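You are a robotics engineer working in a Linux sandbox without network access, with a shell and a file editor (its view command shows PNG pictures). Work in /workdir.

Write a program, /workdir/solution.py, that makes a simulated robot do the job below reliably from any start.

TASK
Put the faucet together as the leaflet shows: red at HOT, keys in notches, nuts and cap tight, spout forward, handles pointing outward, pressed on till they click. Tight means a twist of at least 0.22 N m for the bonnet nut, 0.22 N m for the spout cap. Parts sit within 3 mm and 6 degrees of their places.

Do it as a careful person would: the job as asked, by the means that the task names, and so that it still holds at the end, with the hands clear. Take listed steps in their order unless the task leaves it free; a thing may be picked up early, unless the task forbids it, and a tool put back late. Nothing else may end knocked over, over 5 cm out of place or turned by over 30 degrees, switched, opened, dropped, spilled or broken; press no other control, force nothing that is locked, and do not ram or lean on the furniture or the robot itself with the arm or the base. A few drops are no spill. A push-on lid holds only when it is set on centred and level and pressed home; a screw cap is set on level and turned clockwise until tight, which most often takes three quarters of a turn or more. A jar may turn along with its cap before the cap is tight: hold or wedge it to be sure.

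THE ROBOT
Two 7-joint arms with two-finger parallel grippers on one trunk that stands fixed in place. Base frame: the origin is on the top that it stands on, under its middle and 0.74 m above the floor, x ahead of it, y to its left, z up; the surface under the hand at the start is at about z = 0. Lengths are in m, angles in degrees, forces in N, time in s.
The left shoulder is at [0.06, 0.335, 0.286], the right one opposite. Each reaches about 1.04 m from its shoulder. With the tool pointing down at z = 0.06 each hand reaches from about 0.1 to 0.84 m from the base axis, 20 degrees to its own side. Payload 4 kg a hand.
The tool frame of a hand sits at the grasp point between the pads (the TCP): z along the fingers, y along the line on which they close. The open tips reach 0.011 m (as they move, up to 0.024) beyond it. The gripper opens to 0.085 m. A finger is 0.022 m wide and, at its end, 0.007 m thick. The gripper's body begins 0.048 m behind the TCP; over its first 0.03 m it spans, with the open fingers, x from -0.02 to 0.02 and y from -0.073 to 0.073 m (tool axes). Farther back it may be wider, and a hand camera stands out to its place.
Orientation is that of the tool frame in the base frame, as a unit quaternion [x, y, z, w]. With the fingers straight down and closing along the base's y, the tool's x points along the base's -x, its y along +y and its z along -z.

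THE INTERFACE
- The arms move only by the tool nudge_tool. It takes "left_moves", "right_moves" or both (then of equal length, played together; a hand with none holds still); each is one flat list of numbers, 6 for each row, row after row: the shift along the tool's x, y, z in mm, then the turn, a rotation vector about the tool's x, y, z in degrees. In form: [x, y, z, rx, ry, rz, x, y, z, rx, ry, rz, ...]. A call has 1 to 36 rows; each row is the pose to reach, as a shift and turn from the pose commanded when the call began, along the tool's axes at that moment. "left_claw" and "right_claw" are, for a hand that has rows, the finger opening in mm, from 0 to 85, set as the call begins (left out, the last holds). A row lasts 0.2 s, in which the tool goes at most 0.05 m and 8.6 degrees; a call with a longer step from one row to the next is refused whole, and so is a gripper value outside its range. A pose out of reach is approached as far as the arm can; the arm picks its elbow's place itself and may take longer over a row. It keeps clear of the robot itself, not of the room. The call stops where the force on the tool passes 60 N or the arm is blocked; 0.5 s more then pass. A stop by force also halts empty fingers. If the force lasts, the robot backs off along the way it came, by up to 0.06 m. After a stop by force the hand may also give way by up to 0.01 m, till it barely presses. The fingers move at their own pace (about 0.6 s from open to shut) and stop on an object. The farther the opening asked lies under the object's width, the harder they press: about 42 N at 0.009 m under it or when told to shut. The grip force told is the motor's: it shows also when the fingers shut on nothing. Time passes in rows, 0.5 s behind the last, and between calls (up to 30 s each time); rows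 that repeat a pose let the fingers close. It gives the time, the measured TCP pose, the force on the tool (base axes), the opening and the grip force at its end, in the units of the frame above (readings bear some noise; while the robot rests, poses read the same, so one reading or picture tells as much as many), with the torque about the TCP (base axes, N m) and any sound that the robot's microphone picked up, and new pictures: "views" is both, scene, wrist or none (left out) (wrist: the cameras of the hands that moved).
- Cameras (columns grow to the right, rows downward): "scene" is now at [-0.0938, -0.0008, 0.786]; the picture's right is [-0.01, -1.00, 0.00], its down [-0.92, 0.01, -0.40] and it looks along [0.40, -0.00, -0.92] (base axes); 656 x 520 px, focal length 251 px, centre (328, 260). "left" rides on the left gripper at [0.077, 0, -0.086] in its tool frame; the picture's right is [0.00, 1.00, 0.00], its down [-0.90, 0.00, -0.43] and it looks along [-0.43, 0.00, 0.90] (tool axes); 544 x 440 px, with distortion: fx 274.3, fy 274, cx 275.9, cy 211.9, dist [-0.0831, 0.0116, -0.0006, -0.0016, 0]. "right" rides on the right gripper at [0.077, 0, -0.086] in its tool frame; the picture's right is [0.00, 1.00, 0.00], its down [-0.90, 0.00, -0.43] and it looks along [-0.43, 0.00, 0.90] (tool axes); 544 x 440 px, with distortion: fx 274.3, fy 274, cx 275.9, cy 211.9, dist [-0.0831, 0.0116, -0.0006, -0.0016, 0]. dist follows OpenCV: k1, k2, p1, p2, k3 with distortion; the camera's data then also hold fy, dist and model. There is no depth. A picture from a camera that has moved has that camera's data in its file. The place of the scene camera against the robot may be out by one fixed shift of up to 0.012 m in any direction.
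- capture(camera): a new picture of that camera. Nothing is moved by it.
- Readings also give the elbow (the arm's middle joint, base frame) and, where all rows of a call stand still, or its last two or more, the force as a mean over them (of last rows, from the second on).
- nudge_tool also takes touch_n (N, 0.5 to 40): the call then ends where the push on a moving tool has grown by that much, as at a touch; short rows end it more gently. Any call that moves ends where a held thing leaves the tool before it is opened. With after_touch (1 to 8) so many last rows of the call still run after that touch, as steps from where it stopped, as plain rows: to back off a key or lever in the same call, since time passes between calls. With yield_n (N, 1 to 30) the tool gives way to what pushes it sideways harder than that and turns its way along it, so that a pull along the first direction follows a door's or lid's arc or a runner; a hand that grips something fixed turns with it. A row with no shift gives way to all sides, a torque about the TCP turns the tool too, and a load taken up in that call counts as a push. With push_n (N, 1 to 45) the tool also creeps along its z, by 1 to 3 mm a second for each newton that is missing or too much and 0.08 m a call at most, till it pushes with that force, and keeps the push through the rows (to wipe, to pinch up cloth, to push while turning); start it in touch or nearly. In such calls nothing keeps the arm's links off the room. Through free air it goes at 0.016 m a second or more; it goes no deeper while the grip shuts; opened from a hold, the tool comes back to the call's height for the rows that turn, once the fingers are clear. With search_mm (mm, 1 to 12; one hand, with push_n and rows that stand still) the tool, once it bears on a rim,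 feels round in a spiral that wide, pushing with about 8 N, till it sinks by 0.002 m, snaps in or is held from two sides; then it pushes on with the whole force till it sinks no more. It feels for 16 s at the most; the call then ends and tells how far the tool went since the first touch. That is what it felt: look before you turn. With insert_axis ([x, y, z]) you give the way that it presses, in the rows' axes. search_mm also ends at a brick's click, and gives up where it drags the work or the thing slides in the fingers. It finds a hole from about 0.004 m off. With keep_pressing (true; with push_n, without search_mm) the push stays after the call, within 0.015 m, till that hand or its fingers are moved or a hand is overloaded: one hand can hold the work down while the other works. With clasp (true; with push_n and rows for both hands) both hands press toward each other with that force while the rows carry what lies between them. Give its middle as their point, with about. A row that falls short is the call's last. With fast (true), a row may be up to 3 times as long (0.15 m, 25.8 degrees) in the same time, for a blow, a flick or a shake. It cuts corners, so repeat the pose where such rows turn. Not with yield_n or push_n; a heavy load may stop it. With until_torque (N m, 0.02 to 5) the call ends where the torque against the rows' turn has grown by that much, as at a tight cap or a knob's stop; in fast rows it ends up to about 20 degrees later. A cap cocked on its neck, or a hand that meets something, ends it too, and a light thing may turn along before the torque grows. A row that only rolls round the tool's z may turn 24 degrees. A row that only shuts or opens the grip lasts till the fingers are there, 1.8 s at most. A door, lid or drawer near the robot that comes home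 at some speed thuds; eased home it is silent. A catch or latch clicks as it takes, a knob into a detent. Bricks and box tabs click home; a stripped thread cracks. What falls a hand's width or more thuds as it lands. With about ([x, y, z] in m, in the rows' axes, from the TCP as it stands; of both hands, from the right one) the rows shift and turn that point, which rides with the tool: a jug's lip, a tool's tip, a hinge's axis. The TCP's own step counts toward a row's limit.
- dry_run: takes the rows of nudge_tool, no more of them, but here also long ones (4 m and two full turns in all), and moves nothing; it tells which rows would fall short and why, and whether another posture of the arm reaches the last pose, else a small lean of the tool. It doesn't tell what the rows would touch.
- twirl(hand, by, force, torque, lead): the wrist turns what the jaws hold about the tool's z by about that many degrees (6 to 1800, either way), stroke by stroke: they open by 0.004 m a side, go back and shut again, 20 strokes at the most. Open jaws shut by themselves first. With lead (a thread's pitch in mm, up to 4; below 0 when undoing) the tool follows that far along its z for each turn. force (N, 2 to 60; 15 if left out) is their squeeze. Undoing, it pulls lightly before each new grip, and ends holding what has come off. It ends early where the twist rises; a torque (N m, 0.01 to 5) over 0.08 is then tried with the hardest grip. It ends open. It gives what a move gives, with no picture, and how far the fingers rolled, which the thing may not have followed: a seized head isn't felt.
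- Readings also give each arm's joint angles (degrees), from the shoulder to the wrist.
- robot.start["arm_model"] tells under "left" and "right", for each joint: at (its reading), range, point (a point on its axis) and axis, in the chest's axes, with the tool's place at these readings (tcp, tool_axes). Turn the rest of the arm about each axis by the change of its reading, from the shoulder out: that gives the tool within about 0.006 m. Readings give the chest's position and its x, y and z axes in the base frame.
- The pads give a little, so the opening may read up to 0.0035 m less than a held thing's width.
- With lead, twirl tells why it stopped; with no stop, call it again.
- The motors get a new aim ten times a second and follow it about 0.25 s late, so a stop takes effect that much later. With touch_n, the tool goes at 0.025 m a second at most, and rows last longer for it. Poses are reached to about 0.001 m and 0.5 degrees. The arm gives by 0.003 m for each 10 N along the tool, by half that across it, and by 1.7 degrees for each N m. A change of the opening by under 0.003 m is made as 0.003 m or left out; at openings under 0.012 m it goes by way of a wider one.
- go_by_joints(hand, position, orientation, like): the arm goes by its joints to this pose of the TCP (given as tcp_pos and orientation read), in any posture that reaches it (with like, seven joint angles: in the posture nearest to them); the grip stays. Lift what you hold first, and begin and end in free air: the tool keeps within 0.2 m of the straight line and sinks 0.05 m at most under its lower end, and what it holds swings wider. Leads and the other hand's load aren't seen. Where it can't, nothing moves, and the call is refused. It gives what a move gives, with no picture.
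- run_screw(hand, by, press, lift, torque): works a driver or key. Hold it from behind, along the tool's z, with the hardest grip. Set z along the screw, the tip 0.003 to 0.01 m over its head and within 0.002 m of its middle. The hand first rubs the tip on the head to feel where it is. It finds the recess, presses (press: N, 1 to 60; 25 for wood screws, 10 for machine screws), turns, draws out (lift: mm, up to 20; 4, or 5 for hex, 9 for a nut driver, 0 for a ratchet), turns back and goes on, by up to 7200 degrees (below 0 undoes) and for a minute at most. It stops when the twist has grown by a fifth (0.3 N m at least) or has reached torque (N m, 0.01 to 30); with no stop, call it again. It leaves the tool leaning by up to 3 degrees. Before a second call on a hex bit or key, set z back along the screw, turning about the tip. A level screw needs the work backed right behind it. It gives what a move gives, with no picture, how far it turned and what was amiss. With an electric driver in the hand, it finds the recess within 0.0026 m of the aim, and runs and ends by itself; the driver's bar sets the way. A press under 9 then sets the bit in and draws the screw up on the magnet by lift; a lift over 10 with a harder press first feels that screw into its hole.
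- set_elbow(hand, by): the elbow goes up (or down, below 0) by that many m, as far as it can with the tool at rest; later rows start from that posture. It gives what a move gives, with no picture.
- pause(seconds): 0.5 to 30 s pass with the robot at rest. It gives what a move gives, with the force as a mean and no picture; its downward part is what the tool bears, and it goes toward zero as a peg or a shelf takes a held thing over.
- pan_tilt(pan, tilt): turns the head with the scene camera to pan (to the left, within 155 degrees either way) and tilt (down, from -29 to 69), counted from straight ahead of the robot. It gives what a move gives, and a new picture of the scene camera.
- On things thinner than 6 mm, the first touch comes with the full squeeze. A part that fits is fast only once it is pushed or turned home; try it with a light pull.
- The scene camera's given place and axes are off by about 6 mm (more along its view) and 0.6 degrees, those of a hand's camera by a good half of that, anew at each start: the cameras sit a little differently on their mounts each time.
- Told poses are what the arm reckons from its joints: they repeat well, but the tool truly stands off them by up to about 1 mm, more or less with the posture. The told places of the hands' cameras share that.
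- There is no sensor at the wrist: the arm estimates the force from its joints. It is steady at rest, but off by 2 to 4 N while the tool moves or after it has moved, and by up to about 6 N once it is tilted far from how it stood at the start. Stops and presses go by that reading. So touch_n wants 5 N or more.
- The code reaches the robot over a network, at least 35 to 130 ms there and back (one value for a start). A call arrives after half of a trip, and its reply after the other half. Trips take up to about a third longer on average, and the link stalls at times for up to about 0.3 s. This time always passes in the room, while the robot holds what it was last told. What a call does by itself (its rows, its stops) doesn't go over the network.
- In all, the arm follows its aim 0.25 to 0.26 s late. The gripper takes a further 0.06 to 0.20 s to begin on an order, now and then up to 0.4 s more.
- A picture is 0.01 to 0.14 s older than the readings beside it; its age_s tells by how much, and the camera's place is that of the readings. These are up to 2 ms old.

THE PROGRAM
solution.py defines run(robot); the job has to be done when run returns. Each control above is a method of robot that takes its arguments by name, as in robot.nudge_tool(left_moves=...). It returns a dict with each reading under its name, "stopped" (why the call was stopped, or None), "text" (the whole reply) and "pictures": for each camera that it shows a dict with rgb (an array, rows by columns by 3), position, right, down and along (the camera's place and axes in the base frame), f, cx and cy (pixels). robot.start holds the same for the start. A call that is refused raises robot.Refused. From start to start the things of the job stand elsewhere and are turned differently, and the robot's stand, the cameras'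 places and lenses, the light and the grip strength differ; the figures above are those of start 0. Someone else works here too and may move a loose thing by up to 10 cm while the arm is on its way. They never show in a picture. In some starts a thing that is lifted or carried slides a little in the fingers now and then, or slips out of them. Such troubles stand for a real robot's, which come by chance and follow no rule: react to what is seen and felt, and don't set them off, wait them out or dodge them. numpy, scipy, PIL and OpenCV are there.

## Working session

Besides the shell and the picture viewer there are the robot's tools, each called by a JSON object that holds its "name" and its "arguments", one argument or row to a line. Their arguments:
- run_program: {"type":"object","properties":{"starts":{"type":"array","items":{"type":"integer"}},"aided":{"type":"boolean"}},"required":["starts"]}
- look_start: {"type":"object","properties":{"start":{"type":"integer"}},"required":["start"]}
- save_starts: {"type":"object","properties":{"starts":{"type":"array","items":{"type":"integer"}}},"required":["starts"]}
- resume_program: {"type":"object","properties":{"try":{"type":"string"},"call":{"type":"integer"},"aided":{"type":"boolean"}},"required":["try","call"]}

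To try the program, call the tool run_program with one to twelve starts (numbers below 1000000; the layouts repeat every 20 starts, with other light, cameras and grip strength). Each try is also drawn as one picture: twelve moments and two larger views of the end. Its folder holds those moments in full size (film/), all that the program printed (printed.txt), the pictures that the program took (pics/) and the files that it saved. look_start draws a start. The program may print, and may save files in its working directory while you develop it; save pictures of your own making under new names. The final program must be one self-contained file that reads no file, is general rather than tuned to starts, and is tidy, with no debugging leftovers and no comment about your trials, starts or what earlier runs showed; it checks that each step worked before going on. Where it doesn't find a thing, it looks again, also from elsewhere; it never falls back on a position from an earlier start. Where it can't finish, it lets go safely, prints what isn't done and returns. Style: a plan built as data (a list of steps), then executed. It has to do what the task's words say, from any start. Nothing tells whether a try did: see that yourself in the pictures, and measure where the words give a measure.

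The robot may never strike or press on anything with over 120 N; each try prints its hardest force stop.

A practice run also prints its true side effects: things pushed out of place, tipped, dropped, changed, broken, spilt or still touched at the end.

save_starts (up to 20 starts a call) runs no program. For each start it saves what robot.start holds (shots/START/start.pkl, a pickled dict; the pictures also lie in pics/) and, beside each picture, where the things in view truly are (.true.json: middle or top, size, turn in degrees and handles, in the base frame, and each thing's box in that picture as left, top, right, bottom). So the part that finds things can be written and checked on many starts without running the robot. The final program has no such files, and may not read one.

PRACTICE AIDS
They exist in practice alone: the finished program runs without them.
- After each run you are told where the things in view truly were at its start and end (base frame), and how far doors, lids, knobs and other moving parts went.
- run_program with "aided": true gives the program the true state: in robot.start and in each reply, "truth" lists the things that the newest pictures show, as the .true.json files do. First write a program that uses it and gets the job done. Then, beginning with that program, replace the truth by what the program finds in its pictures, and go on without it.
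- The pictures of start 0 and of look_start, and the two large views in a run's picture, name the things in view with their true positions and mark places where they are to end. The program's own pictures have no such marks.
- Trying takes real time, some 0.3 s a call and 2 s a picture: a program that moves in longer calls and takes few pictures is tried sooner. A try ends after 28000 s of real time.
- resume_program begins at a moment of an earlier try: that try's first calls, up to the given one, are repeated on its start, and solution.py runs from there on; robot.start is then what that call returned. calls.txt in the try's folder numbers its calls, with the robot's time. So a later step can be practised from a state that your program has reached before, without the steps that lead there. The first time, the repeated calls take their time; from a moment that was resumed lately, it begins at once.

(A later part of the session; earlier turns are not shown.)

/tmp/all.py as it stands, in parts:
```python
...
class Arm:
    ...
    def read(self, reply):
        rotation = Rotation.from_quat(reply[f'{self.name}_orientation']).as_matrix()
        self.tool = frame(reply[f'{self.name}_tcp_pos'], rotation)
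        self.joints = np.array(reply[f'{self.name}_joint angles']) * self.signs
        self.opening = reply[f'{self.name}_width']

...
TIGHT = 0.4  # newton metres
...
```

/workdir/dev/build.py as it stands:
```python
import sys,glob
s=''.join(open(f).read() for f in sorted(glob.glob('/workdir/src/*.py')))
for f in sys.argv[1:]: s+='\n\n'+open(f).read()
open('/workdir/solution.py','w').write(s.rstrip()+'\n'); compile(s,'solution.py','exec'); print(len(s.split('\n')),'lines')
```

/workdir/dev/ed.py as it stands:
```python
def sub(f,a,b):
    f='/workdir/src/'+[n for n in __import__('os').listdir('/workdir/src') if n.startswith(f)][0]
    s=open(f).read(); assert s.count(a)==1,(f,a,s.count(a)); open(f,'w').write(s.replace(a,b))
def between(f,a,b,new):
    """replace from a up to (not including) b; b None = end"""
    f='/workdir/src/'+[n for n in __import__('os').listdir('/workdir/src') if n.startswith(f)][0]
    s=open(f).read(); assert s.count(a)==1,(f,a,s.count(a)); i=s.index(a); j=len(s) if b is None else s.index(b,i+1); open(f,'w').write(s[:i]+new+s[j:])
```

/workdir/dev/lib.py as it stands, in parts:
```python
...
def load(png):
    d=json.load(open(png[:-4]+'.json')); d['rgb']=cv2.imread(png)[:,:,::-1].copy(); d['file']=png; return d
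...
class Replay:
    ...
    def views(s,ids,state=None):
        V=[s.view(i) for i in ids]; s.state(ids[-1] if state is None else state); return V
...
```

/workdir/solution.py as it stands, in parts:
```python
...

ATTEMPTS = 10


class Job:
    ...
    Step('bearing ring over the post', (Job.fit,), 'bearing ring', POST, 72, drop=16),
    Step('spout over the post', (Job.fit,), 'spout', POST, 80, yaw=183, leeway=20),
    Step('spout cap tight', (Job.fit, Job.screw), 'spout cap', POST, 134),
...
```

View /workdir/runs/027_start707/film.png

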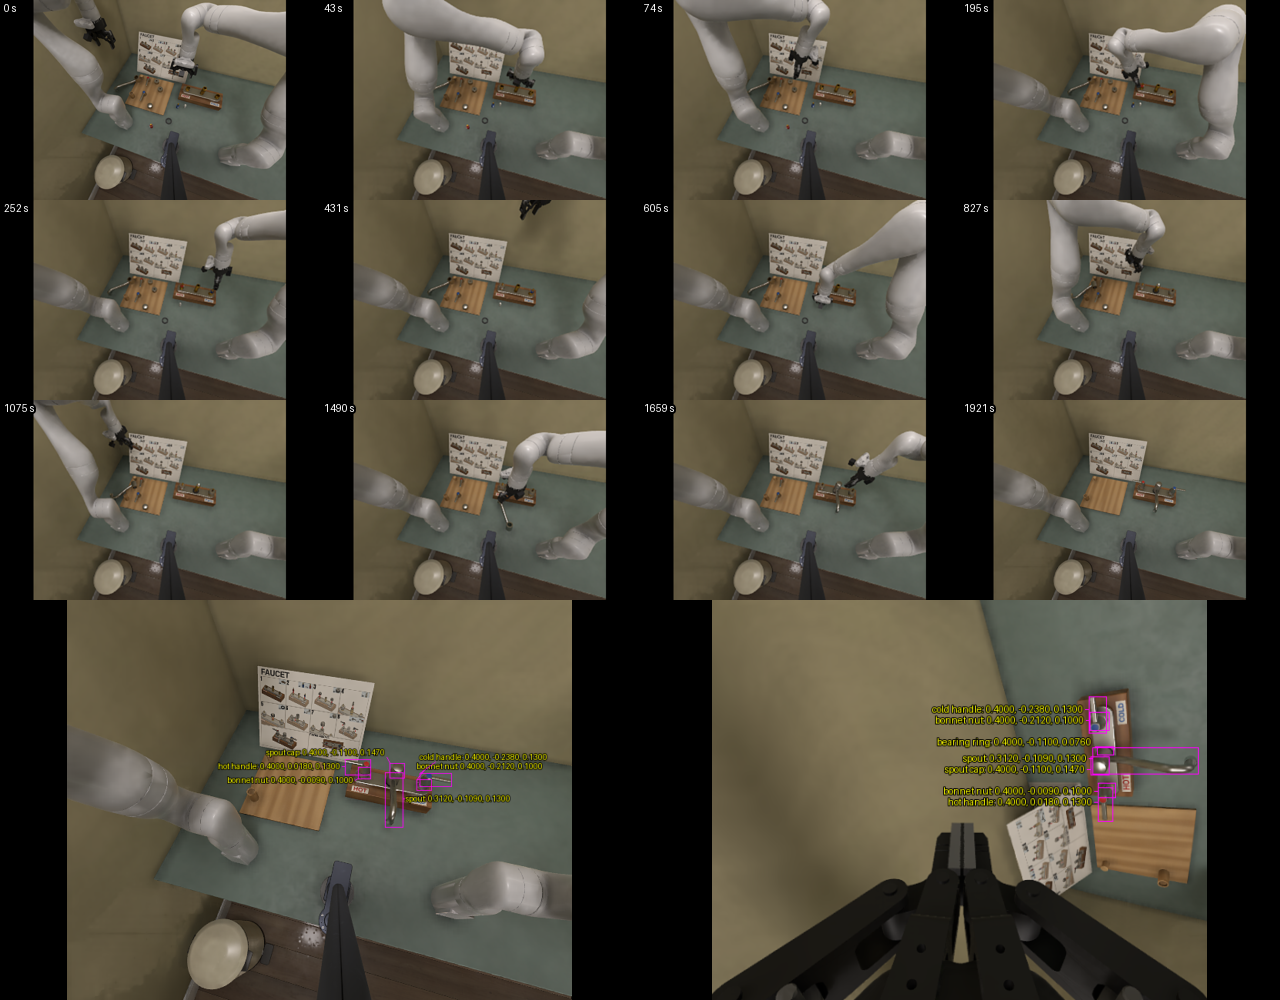

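View /workdir/runs/027_start713/film.png

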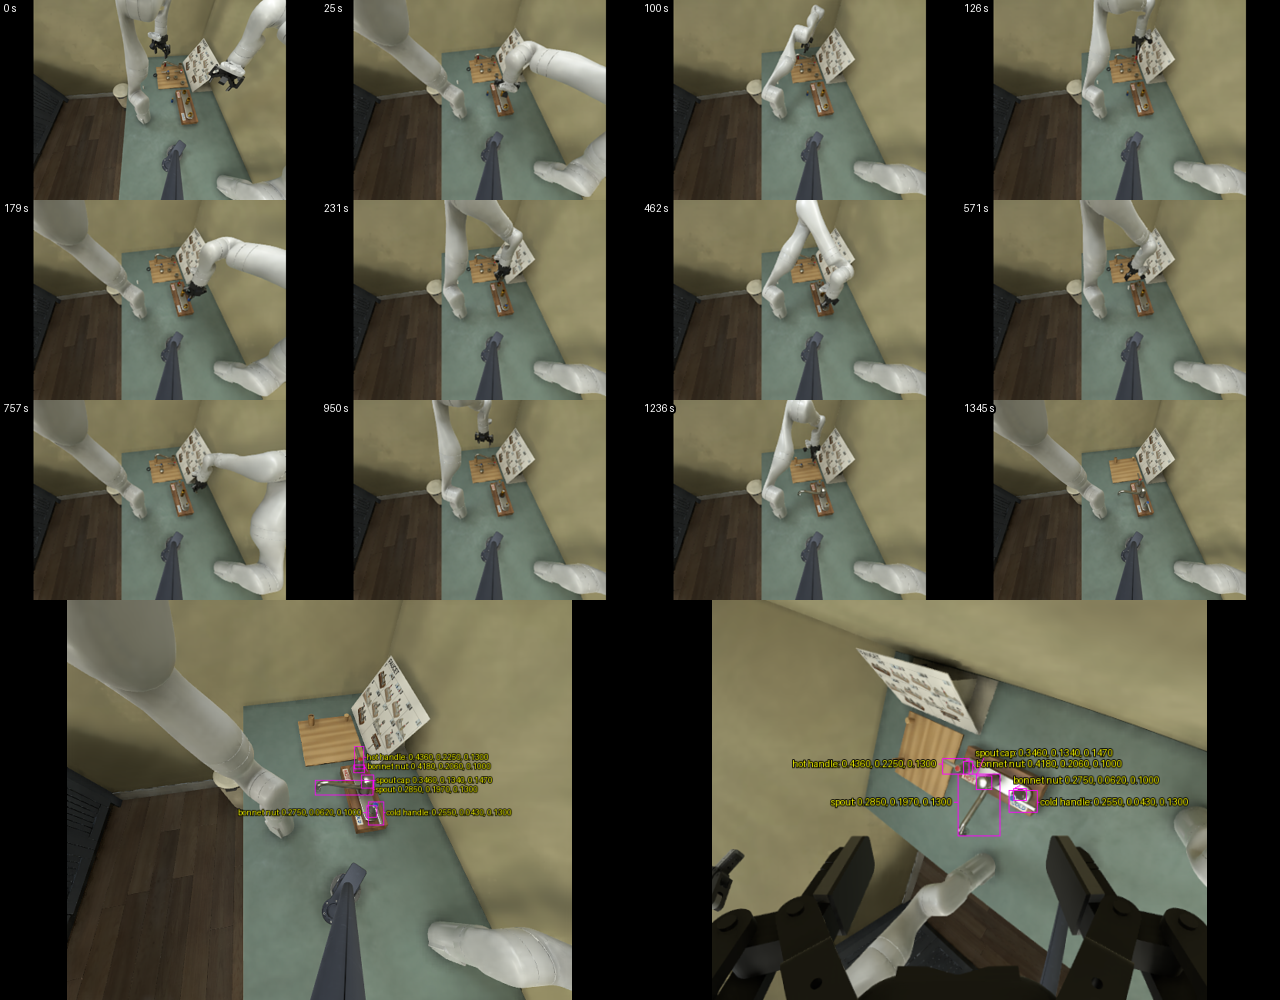

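```bash
cd /workdir && ls runs/027_start707 && head -5 runs/027_start707/calls.txt | cut -c1-300 && cat src/j_hands.py
```

```text
calls.txt
film
film.png
pics
printed.txt
solution.py
1 9.1 s go_by_joints
2 12.0 s go_by_joints
3 13.2 s pan_tilt
4 19.6 s go_by_joints
5 19.6 s capture


# ---------------------------------------------------------------- handling parts

TOUCH = 6  # newtons
TIGHT = 0.4  # newton metres
LEAD = 1.5  # the threads' pitch in mm
SEATED = 4 * MM  # how much too high a seated part may seem to be
SEARCH = [0 * X] + [carry(turn(Z, first + angle), radius * MM * X)
                    for radius, first in ((1.3, 0), (2.5, 30)) for angle in (0, 180, 60, 240, 120, 300)]
KEY_SEARCH = (0, 4, -4, 8, -8, 13, -13)


class Hands:
    """Picks parts up, sets them down and works on them. Whatever goes wrong, the hand ends in free air."""

    def __init__(self, bench):
        self.bench, self.rig = bench, bench.rig

    def reach_for(self, part, arm, grasp, stance, opening=None):
        """Brings the fingers to the part, after a last look at it."""
        part.approaches.append(stance.tool)
        self.rig.set_fingers(arm, stance.opening if opening is None else opening)
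        self.rig.travel(arm, stance.backed_off)
        self.bench.confirm(part, self.rig.snap(arm))
        tool = part.pose @ grasp.tool
        self.rig.slide(arm, tool @ shift(z=-0.9 * APPROACH))
        self.rig.slide(arm, tool, 4 * MM, touch_n=TOUCH + 1)
        if apart(arm.tool, tool)[0] > 7 * MM:
            self.back_off(arm)
            raise Setback(f'the {arm.name} hand met something on its way to the {part.name}')

    def back_off(self, arm, opening=None):
        if opening is not None:
            self.rig.set_fingers(arm, opening)
        self.rig.slide(arm, arm.aim @ shift(z=-APPROACH), 10 * MM)

    def close_on(self, part, arm, grasp, stance):
        self.reach_for(part, arm, grasp, stance)
        self.rig.set_fingers(arm, 0)
        if not -3.5 * MM < arm.opening - grasp.width < 4.5 * MM:
            self.back_off(arm, stance.opening)
            raise Setback(f'the fingers missed the {part.name}')

    def pick_up(self, part, move):
        arm = move.arm
        self.close_on(part, arm, move.grasp, move.pick)
        arm.grip = arm.first_grip = invert(arm.tool) @ part.pose
        arm.load, part.pose, part.fitted, part.screwed = part, None, False, 0
        if self.rig.slide(arm, frame(move.pick.lift) @ arm.aim, 5 * MM, touch_n=15)['stopped']:
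            self.let_go(arm, move.pick)
            raise Setback(f'the {part.name} did not come along')

    def let_go(self, arm, stance):
        arm.load.pose, arm.load = arm.tool @ arm.grip, None
        self.back_off(arm, stance.opening)

    def check_hold(self, arm):
        """Makes sure that the load is still between the fingers."""
        if arm.opening < 4 * MM:
            part, arm.load = arm.load, None
            part.lost_at = arm.tool @ arm.grip
            self.back_off(arm)
            raise Setback(f'the {part.name} has slipped out of the fingers')

    def look_at_load(self, arm):
        self.check_hold(arm)
        view = self.rig.snap(arm)
        self.bench.check_grip(arm, view)
        return view

    def carry_to(self, arm, pose, stride=0.02, **options):
        """Takes the load straight to a pose."""
        self.rig.slide(arm, pose @ invert(arm.grip), stride, **options)
        self.check_hold(arm)

    def set_down(self, arm, target, stance):
        """Puts the load on the table."""
        part = arm.load
        self.rig.travel(arm, stance.lifted)
        self.look_at_load(arm)
        self.carry_to(arm, shift(z=0.02) @ target)
        self.carry_to(arm, shift(z=-1.5 * MM) @ target, 3 * MM, touch_n=TOUCH)
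        self.let_go(arm, stance)
        part.pose = self.bench.at_rest(part, part.pose)
        part.stops.append(target)

    def lower(self, arm, target, entry):
        """Lowers the load onto the target pose, past a mouth that is entry higher; returns how high it is left."""
        part, levels = arm.load, [(-1.5 * MM, TOUCH)]
        if not part.round and entry > 0.02:
            levels = [(entry - 8 * MM, TOUCH), (entry / 2 - 4 * MM, 2 * TOUCH), (-1.5 * MM, 2 * TOUCH)]
        for level, force in levels:
            self.carry_to(arm, shift(z=level) @ target, 3.5 * MM, touch_n=force)
            if not part.round:
                self.look_at_load(arm)
            height = (arm.tool @ arm.grip - target)[2, 3]
            if height > entry - SEATED:
                break
        return height

    def insert(self, move, socket):
        """Puts the load into or over a socket; returns how high it is left. Where it catches at the mouth or by its
        key, tries again a little aside or turned, as long as the grip holds."""
        arm, part, place = move.arm, move.arm.load, invert(self.bench.body.pose) @ move.target
        entry, offsets, spins = socket.skin[:, 2].max() - place[2, 3], list(SEARCH), list(KEY_SEARCH)
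        self.rig.travel(arm, move.place.lifted)
        while offsets and spins:
            body_pose = self.bench.locate_socket(socket, arm, self.look_at_load(arm))
            target = frame(offsets[0]) @ body_pose @ place @ turn(Z, spins[0])
            self.carry_to(arm, frame(move.place.lift - 8 * MM * Z) @ target)
            height = self.lower(arm, target, entry)
            if height < SEATED or part.pushes and height < entry - 0.02:
                self.let_go(arm, move.place)
                return 0 if height < SEATED else self.push_home(part, move.target, height)
            (spins if part.key and height < entry / 2 else offsets).pop(0)
            self.rig.slide(arm, frame(move.place.lift - height * Z) @ arm.aim, 8 * MM)
            if apart(arm.grip, arm.first_grip)[1] > 15 and not part.round:
                break
        raise Setback(f'the {part.name} does not go on')

    def push_home(self, part, target, height):
        """Pushes down a part that has caught so high over the target pose; returns how high it is left."""
        part.pose = shift(z=height) @ target
        arm, grasp, stance = Planner(self.bench, part).hold(part.pushes)
        self.rig.set_fingers(arm, grasp.width)
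        self.rig.travel(arm, stance.backed_off)
        self.rig.slide(arm, shift(z=-3 * MM) @ target @ grasp.tool, 4 * MM, touch_n=25)
        height = max((arm.tool - target @ grasp.tool)[2, 3], 0)
        self.rig.slide(arm, stance.tool @ shift(z=-APPROACH), 10 * MM)
        return height

    def unload(self, arm):
        """Frees a hand of what it may still hold."""
        self.rig.set_fingers(arm, 0)
        if arm.opening < 4 * MM:
            arm.load.lost_at, arm.load = arm.tool @ arm.grip, None
        else:
            self.set_down(arm, *Planner(self.bench, arm.load).way_down(arm))

    def screw(self, part):
        """Turns the part clockwise until it is tight. One that binds too soon is cocked, and is undone again."""
        arm, grasp, stance = Planner(self.bench, part).hold([grasp for grasp in part.grasps if grasp.final])
        self.reach_for(part, arm, grasp, stance)
        for _ in range(3):
            reply = self.rig.note(self.rig.robot.twirl(hand=arm.name, by=1200, torque=TIGHT, lead=LEAD))
            part.screwed += reply.get('fingers rolled', 0)
            if reply['stopped']:
                break
        binds = 'torque' in (reply['stopped'] or '')
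        if binds and part.screwed < 360:
            self.rig.note(self.rig.robot.twirl(hand=arm.name, by=-part.screwed - 90, lead=-LEAD))
            self.rig.set_fingers(arm, stance.opening)
            part.screwed = 0
        self.back_off(arm)
        if not (binds and part.screwed):
            raise Setback(f'the {part.name} does not get tight')

    def press(self, part):
        """Presses on the part's top with shut fingers until it clicks."""
        arm, grasp, stance = Planner(self.bench, part).hold(part.pushes)
        self.reach_for(part, arm, grasp, stance, opening=0)
        for force in (20, 30, 40):
            if 'snap' not in self.rig.sounds:
                self.rig.nudge(arm, [arm.aim] * 10, push_n=force)
        self.back_off(arm)
        if 'snap' not in self.rig.sounds:
            raise Setback(f'the {part.name} does not click')

    def swivel(self, part, angle):
        """Turns a fitted part about its axis."""
        arm, grasp, stance = Planner(self.bench, part).hold([grasp for grasp in part.grasps if grasp.final])
        self.close_on(part, arm, grasp, stance)
        grip, shares = invert(part.pose) @ arm.aim, np.linspace(0, 1, 3 + int(abs(angle) / 6))[1:]
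        self.rig.nudge(arm, [part.pose @ turn(Z, share * angle) @ grip for share in shares], touch_n=20)
        part.pose = arm.tool @ invert(grip)
        self.back_off(arm, stance.opening)
```

{"name": "run_program", "arguments": {
  "starts": [718,719,721,723,726]
}}

```text
start 718: the program ran to its end; ended at 1028 s after 340 calls; force stops 0; side effects: none; picture: runs/028_start718/film.png
truly, at the start (base frame, m): red cartridge middle [0.288, 0.059, 0.04], turned 78.0 degrees; blue cartridge middle [0.17, -0.13, 0.031], turned 157.0 degrees; diverter valve middle [0.328, 0.049, 0.029], turned -155.0 degrees; bearing ring middle [0.137, -0.022, 0.004], turned 173.0 degrees; spout middle [0.366, 0.342, 0.036], turned -27.0 degrees; bonnet nut middle [0.456, 0.082, 0.021], turned 138.0 degrees; hot handle middle [0.416, 0.19, 0.026], turned 0.0 degrees; bonnet nut middle [0.388, 0.088, 0.021], turned -103.0 degrees; cold handle middle [0.28, 0.19, 0.026], turned 0.0 degrees; spout cap middle [0.265, 0.129, 0.026], turned -65.0 degrees; leaflet middle [0.596, 0.138, 0.133], turned -89.0 degrees; faucet body middle [0.4, -0.21, 0.071], turned -90.0 degrees; faucet parts board middle [0.335, 0.15, 0.031], turned -90.0 degrees
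truly, at the end (base frame, m): spout middle [0.312, -0.207, 0.13], turned -93.0 degrees; bonnet nut middle [0.4, -0.311, 0.1], turned 69.0 degrees; hot handle middle [0.401, -0.082, 0.13], turned -89.0 degrees; bonnet nut middle [0.4, -0.108, 0.1], turned -130.0 degrees; cold handle middle [0.4, -0.339, 0.13], turned 90.0 degrees; spout cap middle [0.4, -0.21, 0.147], turned -173.0 degrees
The faucet is put together.

start 719: the program ran to its end; ended at 1019 s after 338 calls; force stops 0; side effects: none; picture: runs/028_start719/film.png
truly, at the start (base frame, m): red cartridge middle [0.624, 0.336, 0.031], turned 160.0 degrees; blue cartridge middle [0.285, 0.362, 0.031], turned -114.0 degrees; diverter valve middle [0.495, 0.29, 0.029], turned 12.0 degrees; bearing ring middle [0.221, 0.232, 0.004], turned -31.0 degrees; spout middle [0.581, 0.289, 0.059], turned -135.0 degrees; bonnet nut middle [0.54, 0.117, 0.021], turned 45.0 degrees; hot handle middle [0.57, 0.194, 0.026], turned -45.0 degrees; bonnet nut middle [0.508, 0.166, 0.021], turned 140.0 degrees; cold handle middle [0.411, 0.361, 0.026], turned 13.0 degrees; spout cap middle [0.454, 0.228, 0.026], turned 98.0 degrees; faucet body middle [0.276, -0.078, 0.071], turned -135.0 degrees; leaflet middle [0.652, 0.019, 0.133], turned -135.0 degrees; faucet parts board middle [0.484, 0.223, 0.031], turned -135.0 degrees
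truly, at the end (base frame, m): bearing ring middle [0.275, -0.078, 0.076], turned -31.0 degrees; spout middle [0.214, -0.014, 0.13], turned -136.0 degrees; bonnet nut middle [0.348, -0.006, 0.1], turned -33.0 degrees; hot handle middle [0.367, 0.013, 0.13], turned -134.0 degrees; bonnet nut middle [0.204, -0.149, 0.1], turned 107.0 degrees; cold handle middle [0.186, -0.168, 0.13], turned 45.0 degrees; spout cap middle [0.276, -0.078, 0.147], turned 57.0 degrees
The faucet is put together.

start 721: the program ran to its end; ended at 1226 s after 420 calls; force stops 0; side effects: none; picture: runs/028_start721/film.png
truly, at the start (base frame, m): red cartridge middle [0.095, 0.091, 0.031], turned 138.0 degrees; blue cartridge middle [0.365, 0.044, 0.04], turned -34.0 degrees; diverter valve middle [0.29, -0.069, 0.02], turned 49.0 degrees; bearing ring middle [0.138, -0.067, 0.004], turned -114.0 degrees; spout middle [0.315, 0.365, 0.016], turned 180.0 degrees; bonnet nut middle [0.421, 0.05, 0.021], turned -148.0 degrees; hot handle middle [0.416, 0.19, 0.026], turned 0.0 degrees; bonnet nut middle [0.373, 0.115, 0.021], turned 90.0 degrees; cold handle middle [0.248, 0.227, 0.026], turned -176.0 degrees; spout cap middle [0.297, 0.115, 0.026], turned 90.0 degrees; faucet body middle [0.4, -0.21, 0.071], turned -90.0 degrees; leaflet middle [0.599, 0.156, 0.133], turned -91.0 degrees; faucet parts board middle [0.335, 0.15, 0.031], turned -90.0 degrees
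truly, at the end (base frame, m): red cartridge middle [0.401, -0.11, 0.103], turned -91.0 degrees; spout middle [0.312, -0.21, 0.13], turned -90.0 degrees; bonnet nut middle [0.4, -0.109, 0.1], turned 145.0 degrees; hot handle middle [0.401, -0.081, 0.13], turned -90.0 degrees; bonnet nut middle [0.401, -0.312, 0.1], turned 33.0 degrees; cold handle middle [0.401, -0.339, 0.13], turned 90.0 degrees; spout cap middle [0.4, -0.21, 0.147], turned 77.0 degrees
spout over the post: the spout did not come along
blue handle clicked on at COLD, outward: the blue handle has moved
The faucet is put together.

start 723: the program ran to its end; ended at 1137 s after 381 calls; force stops 0; side effects: none; picture: runs/028_start723/film.png
truly, at the start (base frame, m): red cartridge middle [0.223, 0.103, 0.04], turned 105.0 degrees; blue cartridge middle [0.426, 0.021, 0.019], turned 176.0 degrees; diverter valve middle [0.294, 0.136, 0.029], turned -65.0 degrees; bearing ring middle [0.131, 0.105, 0.004], turned -32.0 degrees; spout middle [0.34, 0.396, 0.036], turned 30.0 degrees; bonnet nut middle [0.436, 0.178, 0.021], turned 56.0 degrees; hot handle middle [0.431, 0.252, 0.026], turned -23.0 degrees; bonnet nut middle [0.348, 0.145, 0.021], turned -73.0 degrees; cold handle middle [0.28, 0.24, 0.026], turned 0.0 degrees; spout cap middle [0.226, 0.161, 0.026], turned 102.0 degrees; faucet body middle [0.4, -0.16, 0.071], turned -90.0 degrees; leaflet middle [0.594, 0.18, 0.133], turned -90.0 degrees; faucet parts board middle [0.335, 0.2, 0.031], turned -90.0 degrees
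truly, at the end (base frame, m): spout middle [0.312, -0.157, 0.13], turned -92.0 degrees; bonnet nut middle [0.4, -0.262, 0.1], turned 76.0 degrees; hot handle middle [0.4, -0.032, 0.13], turned -90.0 degrees; bonnet nut middle [0.4, -0.059, 0.1], turned -146.0 degrees; cold handle middle [0.401, -0.289, 0.13], turned 89.0 degrees; spout cap middle [0.4, -0.16, 0.147], turned 94.0 degrees
The faucet is put together.

start 726: the program ran to its end; ended at 1027 s after 339 calls; force stops 0; side effects: none; picture: runs/028_start726/film.png
truly, at the start (base frame, m): red cartridge middle [0.521, 0.329, 0.031], turned -127.0 degrees; blue cartridge middle [0.456, 0.029, 0.04], turned -179.0 degrees; diverter valve middle [0.344, 0.27, 0.029], turned 32.0 degrees; bearing ring middle [0.145, 0.096, 0.004], turned 16.0 degrees; spout middle [0.496, 0.211, 0.059], turned -137.0 degrees; bonnet nut middle [0.361, 0.031, 0.021], turned 38.0 degrees; hot handle middle [0.483, 0.116, 0.026], turned -47.0 degrees; bonnet nut middle [0.398, 0.096, 0.021], turned 43.0 degrees; cold handle middle [0.389, 0.216, 0.026], turned -47.0 degrees; spout cap middle [0.278, 0.098, 0.026], turned -31.0 degrees; leaflet middle [0.582, -0.045, 0.133], turned -135.0 degrees; faucet parts board middle [0.398, 0.148, 0.031], turned -137.0 degrees; faucet body middle [0.205, -0.149, 0.071], turned -135.0 degrees
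truly, at the end (base frame, m): bearing ring middle [0.205, -0.149, 0.076], turned 33.0 degrees; spout middle [0.144, -0.085, 0.13], turned -137.0 degrees; bonnet nut middle [0.277, -0.077, 0.1], turned -21.0 degrees; hot handle middle [0.296, -0.058, 0.13], turned -135.0 degrees; bonnet nut middle [0.133, -0.221, 0.1], turned -13.0 degrees; cold handle middle [0.114, -0.24, 0.13], turned 45.0 degrees; spout cap middle [0.205, -0.149, 0.147], turned -52.0 degrees
The faucet is put together.
```

```bash
cd /workdir && cp solution.py dev/final_028.py && cat dev/trace.py && ls runs/026_start601 && grep -n -i -E "swivel|aim|forward|misturn" runs/026_start*/trace.txt | cut -c1-200 | head -40
```

```text
# ---- development tracing (not part of the final program)
import functools, pickle, resource, time
np.set_printoptions(precision=1, suppress=True, linewidth=200)
_WALL = globals().get('_WALL', 5400)
class _T: w0 = time.time(); spent = {}; t = 0; truth = {}; log = open('trace.txt', 'w'); n = 0; job = None; views = []
def _say(*a):
    print(f'{_T.t:6.1f} #{_T.n}', *a, file=_T.log, flush=True)
class _Robot:
    def __init__(s, r): s.r = r; s.start = r.start; s.Refused = r.Refused; s.see(r.start)
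    def see(s, reply):
        seen = {}
        for t in reply.get('truth') or []: seen.setdefault(t['name'], []).append(t)
        if reply.get('pictures'): _T.truth = seen
    def __getattr__(s, name):
        def call(**kw):
            w, t = time.time(), _T.t
            if w - _T.w0 > _WALL: raise SystemExit('out of test time')
            try: reply = getattr(s.r, name)(**kw)
            except s.r.Refused as e:
                _say('REFUSED', name, e); raise
            _T.n += 1; _T.t = reply.get('time_s', _T.t); s.see(reply)
            _T.spent[name] = _T.spent.get(name, 0) + np.array([1, time.time() - w, _T.t - t])
            if reply.get('stopped') or reply.get('heard') or name == 'twirl':
                _say('   ', name, str(reply.get('stopped'))[:70].replace('the force on the tool changed by as mu', 'touch'), reply.get('heard') or '', reply.get('fingers rolled', ''), *[reply.get(h + '_force') for h in ('left', 'right') if h + '_moves' in kw])
            return reply
        return call
def _err(part, pose):
    n = {'red handle': 'hot handle', 'blue handle': 'cold handle', 'diverter': 'diverter valve'}.get(part.name, part.name)
    if pose is None or n not in _T.truth: return ''
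    c = carry(pose, part.middle); t = min(_T.truth[n], key=lambda t: length(np.array(t['centre']) - c))
    yaw = t['yaw'] + (90 if 'body' in n else 180 if 'handle' in n else -90 if n == 'spout' else 0)
    return f"err{(c - t['centre']) * 1000} tilt {tilt_of(pose):.0f}/{t['tilt']}" + ('' if part.round and not part.key else f' yaw {wrapped(yaw_of(pose) - yaw):.1f}')
def _wrap(cls, name, after):
    f = getattr(cls, name)
    @functools.wraps(f)
    def g(*a, **k):
        r = f(*a, **k); after(r, *a); return r
    setattr(cls, name, g)
def _state(b):
    return dict(poses=[t.pose for t in b.room.things], fitted=[t.fitted for t in b.room.things], walls=b.room.walls, table=b.table and (b.table.shapes[0].centre, b.table.shapes[0].half, b.table.pose),
                cams={n: (c.error, c.table_tone) for n, c in (('left', b.rig.arms[0].camera), ('right', b.rig.arms[1].camera), ('scene', b.rig.head))},
                arms=[(a.tool, a.joints, a.opening, a.load and b.parts.index(a.load), a.grip) for a in b.rig.arms], body_poses={a.name: p for a, p in b.body_poses.items()}, truth=_T.truth, n=_T.n)
def _viewed(v, rig, picture, arm=None):
    if _T.job:
        v.index = len(_T.views); _T.views.append(dict(cam=arm.name if arm else 'scene', **_state(_T.job.bench)))
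_wrap(Rig, 'view', _viewed)
def _v(v): return f'v{getattr(v, "index", -1)}'
_last = {}
_wrap(Bench, 'measure', lambda r, b, p, pose, views: _last.update(score=r[0], views=views))
_wrap(Bench, 'inspect', lambda r, b, p: _say('  inspect', p.name, *map(_v, _last['views']), f"{_last['score']:.2f}", 'at', p.pose[:3, 3] * 1000, f'tilt {tilt_of(p.pose):.0f}', '' if r else 'NOKEY', _err(p, p.pose)))
_wrap(Bench, 'confirm', lambda r, b, p, v: _say('  confirm', _v(v), f'{agreement(p, p.pose, [v], b.screens(p))[0][0]:.2f}', _err(p, p.pose)))
_wrap(Bench, 'locate_socket', lambda r, b, s, a, v: _say('  socket', (r - b.body_poses[a])[:3, 3] * 1000, f'{agreement(b.body, r, [v], [t for t in b.parts if t.pose is not None])[0][0]:.2f}', _err(b.body, r)))
_wrap(Bench, 'find_parts', lambda r, b, *a: _say('  found; missing', [p.name for p in b.missing()], f'v{len(_T.views) - 1} cpu {time.process_time():.0f}'))
_wrap(Planner, 'next_move', lambda m, p, *a: _say('  move NONE') if m is None else _say('  move', m.arm.name, 'final' if m.final else f'to {m.target[:3, 3] * 1000} tilt {tilt_of(m.target):.0f}', f'cost {m.cost:.1f} lean {tilt_of(m.pick.tool @ DOWN):.0f}>{tilt_of(m.place.tool @ DOWN):.0f} open {m.pick.opening * 1000:.0f}'))
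_wrap(Bench, 'rummage', lambda r, b, p, spot, views: _say('    rummage', p.name, *map(_v, views), spot * 1000, f'{r[0]:.2f}', _err(p, r[1])))
_wrap(Hands, 'lower', lambda r, *a: _say(f'  lowered {r * 1000:.1f}'))
_wrap(Hands, 'close_on', lambda r, h, p, a, g, s: _say('  closed', f'{a.opening * 1000:.1f}/{g.width * 1000:.1f}'))
_cg = Bench.check_grip
def _check(b, arm, v):
    old = arm.grip; _cg(b, arm, v); p = arm.load; pose = arm.tool @ arm.grip
    _say('  grip', _v(v), f'{confidence(p, pose, [v], b.screens(p)):.2f} z {pose[2, 3] * 1000:.1f} moved', difference(arm.grip, old) * [1e3, 1e3, 1e3, 57, 57, 57], _err(p, pose))
Bench.check_grip = _check
_co = Job.carry_out
def _carry(job, step):
    _T.job = job; _say(step.words.upper(), f'[wall {time.time() - _T.w0:.0f} cpu {time.process_time():.0f} rss {resource.getrusage(0).ru_maxrss // 1024}]'); r = _co(job, step)
    pickle.dump(_T.views, open('views.pkl', 'wb')); return r
Job.carry_out = _carry
_si = Setback.__init__
def _setback(s, *a): _si(s, *a); _say('SETBACK', *a)
Setback.__init__ = _setback
_run = run
def run(robot):
    try: _run(_Robot(robot))
    except SystemExit as e: _say(e); print(e)
    finally: pickle.dump(_T.views, open('views.pkl', 'wb')); _say('END', f'wall {time.time() - _T.w0:.0f} cpu {time.process_time():.0f}', {k: v.round().tolist() for k, v in _T.spent.items()})
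calls.txt
film
film.png
pics
printed.txt
solution.py
trace.txt
views.pkl
runs/026_start601/trace.txt:105: 956.2 #298 SPOUT FORWARD [wall 1984 cpu 217 rss 347]
runs/026_start602/trace.txt:89: 884.5 #258 SPOUT FORWARD [wall 1760 cpu 117 rss 333]
runs/026_start603/trace.txt:119:1134.8 #336 SPOUT FORWARD [wall 2419 cpu 358 rss 394]
runs/026_start606/trace.txt:104:1037.0 #302 SPOUT FORWARD [wall 2072 cpu 199 rss 376]
runs/026_start608/trace.txt:113:1084.2 #335 SPOUT FORWARD [wall 2154 cpu 166 rss 347]
runs/026_start609/trace.txt:108: 986.0 #301 SPOUT FORWARD [wall 1996 cpu 187 rss 384]
runs/026_start610/trace.txt:111:1074.1 #315 SPOUT FORWARD [wall 2367 cpu 518 rss 427]
runs/026_start612/trace.txt:93: 814.4 #252 SPOUT FORWARD [wall 1754 cpu 121 rss 356]
runs/026_start616/trace.txt:92: 795.6 #252 SPOUT FORWARD [wall 1781 cpu 151 rss 379]
```

View /workdir/runs/028_start718/film.png

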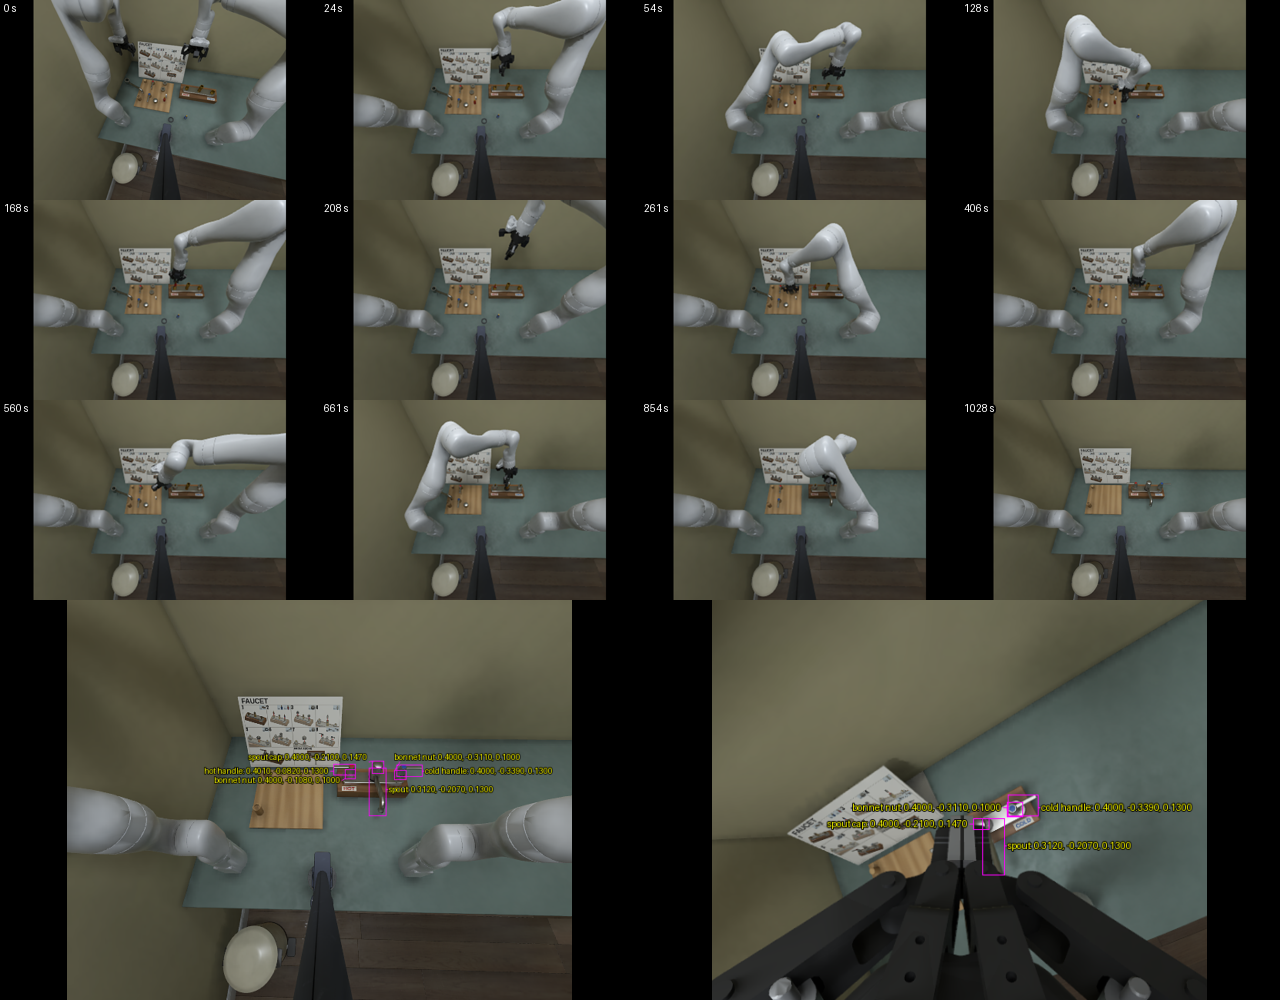

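```bash
cd /workdir && cat > dev/spoutyaw.py <<'E'
import glob, pickle, re, numpy as np
def yaw(p): return np.degrees(np.arctan2(p[1,0]-p[0,1], p[0,0]+p[1,1]))
for d in sorted(glob.glob('runs/02[0-6]_start*')):
    try: t = open(d+'/trace.txt').read(); V = pickle.load(open(d+'/views.pkl','rb'))
    except Exception as e: continue
    m = re.search(r'#(\d+) SPOUT CAP TIGHT.*?#(\d+) SPOUT FORWARD(.*?)#(\d+) RED HANDLE', t, re.S)
    if not m: continue
    a, b, mid, c = int(m[1]), int(m[2]), m[3], int(m[4])
    def at(n):
        v = [v for v in V if v['n'] > n]
        if not v: return np.nan
        P = v[0]['poses']
        idx = IDX
        return (yaw(P[idx[1]]) - yaw(P[idx[0]])) % 360 if P[idx[1]] is not None else np.nan
    P = V[-1]['poses']
    if 'IDX' not in globals():
        for i, p in enumerate(P): print(i, None if p is None else (p[:3,3].round(3), round(yaw(p))))
        zs = [None if p is None else p[2,3] for p in P]
        IDX = (0, int(np.argmin([abs(z-0.080) if z is not None else 9 for z in zs])))
        print(IDX)
    seq = []
    for v in V:
        if b <= v['n'] <= c + 8 and v['poses'][IDX[1]] is not None:
            y = round((yaw(v['poses'][IDX[1]]) - yaw(v['poses'][IDX[0]])) % 360, 1)
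            if not seq or seq[-1] != y: seq.append(y)
    print(d[5:], f'before cap {at(a):.1f}', 'then', *seq, 'swivels', mid.count('closed'))
E
python3 dev/spoutyaw.py 2>&1 | tail -70
```

```text
0 (array([0., 0., 0.]), 0)
1 (array([ 0.351, -0.259,  0.   ]), 0)
2 (array([0.286, 0.1  , 0.   ]), 0)
3 (array([0.443, 0.08 , 0.001]), 0)
4 (array([ 0.351, -0.26 ,  0.08 ]), 179)
5 (array([ 0.351, -0.157,  0.115]), 90)
6 (array([ 0.35 , -0.361,  0.114]), -90)
7 (array([ 0.351, -0.158,  0.073]), -90)
8 (array([ 0.351, -0.362,  0.071]), 95)
9 (array([ 0.351, -0.259,  0.134]), 29)
10 (array([ 0.351, -0.361,  0.092]), -3)
11 (array([ 0.35 , -0.158,  0.092]), -48)
12 (array([ 0.35 , -0.259,  0.072]), 71)
13 (array([ 0.35 , -0.261,  0.114]), 51)
14 (array([0.443, 0.08 , 0.   ]), 0)
(0, 4)
020_start200 before cap 182.7 then 182.7 178.9 swivels 0
020_start202 before cap 183.0 then 183.0 178.5 swivels 0
020_start203 before cap 183.4 then 183.4 179.1 swivels 0
020_start204 before cap 183.2 then 183.2 179.2 swivels 0
020_start206 before cap 138.1 then 138.1 134.0 swivels 0
020_start209 before cap 182.8 then 182.8 178.7 swivels 0
020_start212 before cap 183.4 then 183.4 179.0 swivels 0
020_start215 before cap 183.0 then 183.0 179.5 swivels 0
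020_start216 before cap 138.3 then 138.3 134.5 swivels 0
021_start301 before cap 183.3 then 183.3 179.7 swivels 0
021_start305 before cap 182.4 then 182.4 178.6 swivels 0
021_start307 before cap 182.9 then 182.9 178.4 swivels 0
021_start311 before cap 183.2 then 183.2 179.1 swivels 0
021_start313 before cap 137.9 then 137.9 133.8 swivels 0
021_start314 before cap 183.1 then 183.1 178.7 swivels 0
021_start317 before cap 183.1 then 183.1 179.6 swivels 0
021_start318 before cap 182.9 then 182.9 178.5 swivels 0
021_start319 before cap 138.4 then 138.4 133.9 swivels 0
022_start400 before cap 182.8 then 182.8 179.2 swivels 0
022_start402 before cap 183.0 then 183.0 178.6 swivels 0
022_start403 before cap 182.4 then 182.4 177.7 swivels 0
022_start406 before cap 138.3 then 138.3 134.0 swivels 0
022_start408 before cap 183.1 then 183.1 179.0 swivels 0
022_start409 before cap 183.1 then 183.1 179.7 swivels 0
022_start410 before cap 182.5 then 182.5 178.7 swivels 0
022_start412 before cap 183.1 then 183.1 179.0 swivels 0
024_start400 before cap 183.0 then 183.0 179.3 swivels 0
024_start404 before cap 183.4 then 183.4 178.8 swivels 0
024_start505 before cap 182.8 then 182.8 179.3 swivels 0
024_start507 before cap 183.1 then 183.1 178.9 swivels 0
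024_start511 before cap 183.0 then 183.0 179.0 swivels 0
024_start513 before cap 138.1 then 138.1 134.3 swivels 0
024_start514 before cap 183.2 then 183.2 178.3 swivels 0
024_start519 before cap 138.2 then 138.2 133.8 swivels 0
026_start601 before cap 182.5 then 182.5 178.0 swivels 0
026_start602 before cap 182.7 then 182.7 178.4 swivels 0
026_start603 before cap 182.2 then 182.2 178.1 swivels 0
026_start606 before cap 137.8 then 137.8 134.1 swivels 0
026_start608 before cap 182.9 then 182.9 179.1 swivels 0
026_start609 before cap 183.1 then 183.1 179.3 swivels 0
026_start610 before cap 183.3 then 183.3 179.2 swivels 0
026_start612 before cap 182.6 then 182.6 178.2 swivels 0
026_start616 before cap 138.1 then 138.1 134.2 swivels 0
```

```bash
cd /workdir && python3 - <<'E'
exec(open('/workdir/dev/ed.py').read())
sub('k', "ATTEMPTS = 10\n", "ATTEMPTS = 10\nCAP_DRAG = 4.2  # degrees that the spout turns along as its cap tightens\n")
sub('k', "yaw=183, leeway=20", "yaw=180 + CAP_DRAG, leeway=20")
E
python3 dev/build.py && diff solution.py dev/final_028.py; awk 'length>120' solution.py | wc -l; python3 -c "import solution; print([s.yaw for s in solution.PLAN])"
```

```text
2238 lines
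2072d2071
< CAP_DRAG = 4.2  # degrees that the spout turns along as its cap tightens
2221c2220
<     Step('spout over the post', (Job.fit,), 'spout', POST, 80, yaw=180 + CAP_DRAG, leeway=20),
---
>     Step('spout over the post', (Job.fit,), 'spout', POST, 80, yaw=183, leeway=20),
0
[None, -90, 90, None, None, None, None, 184.2, None, 180, 90, -90, None]
```

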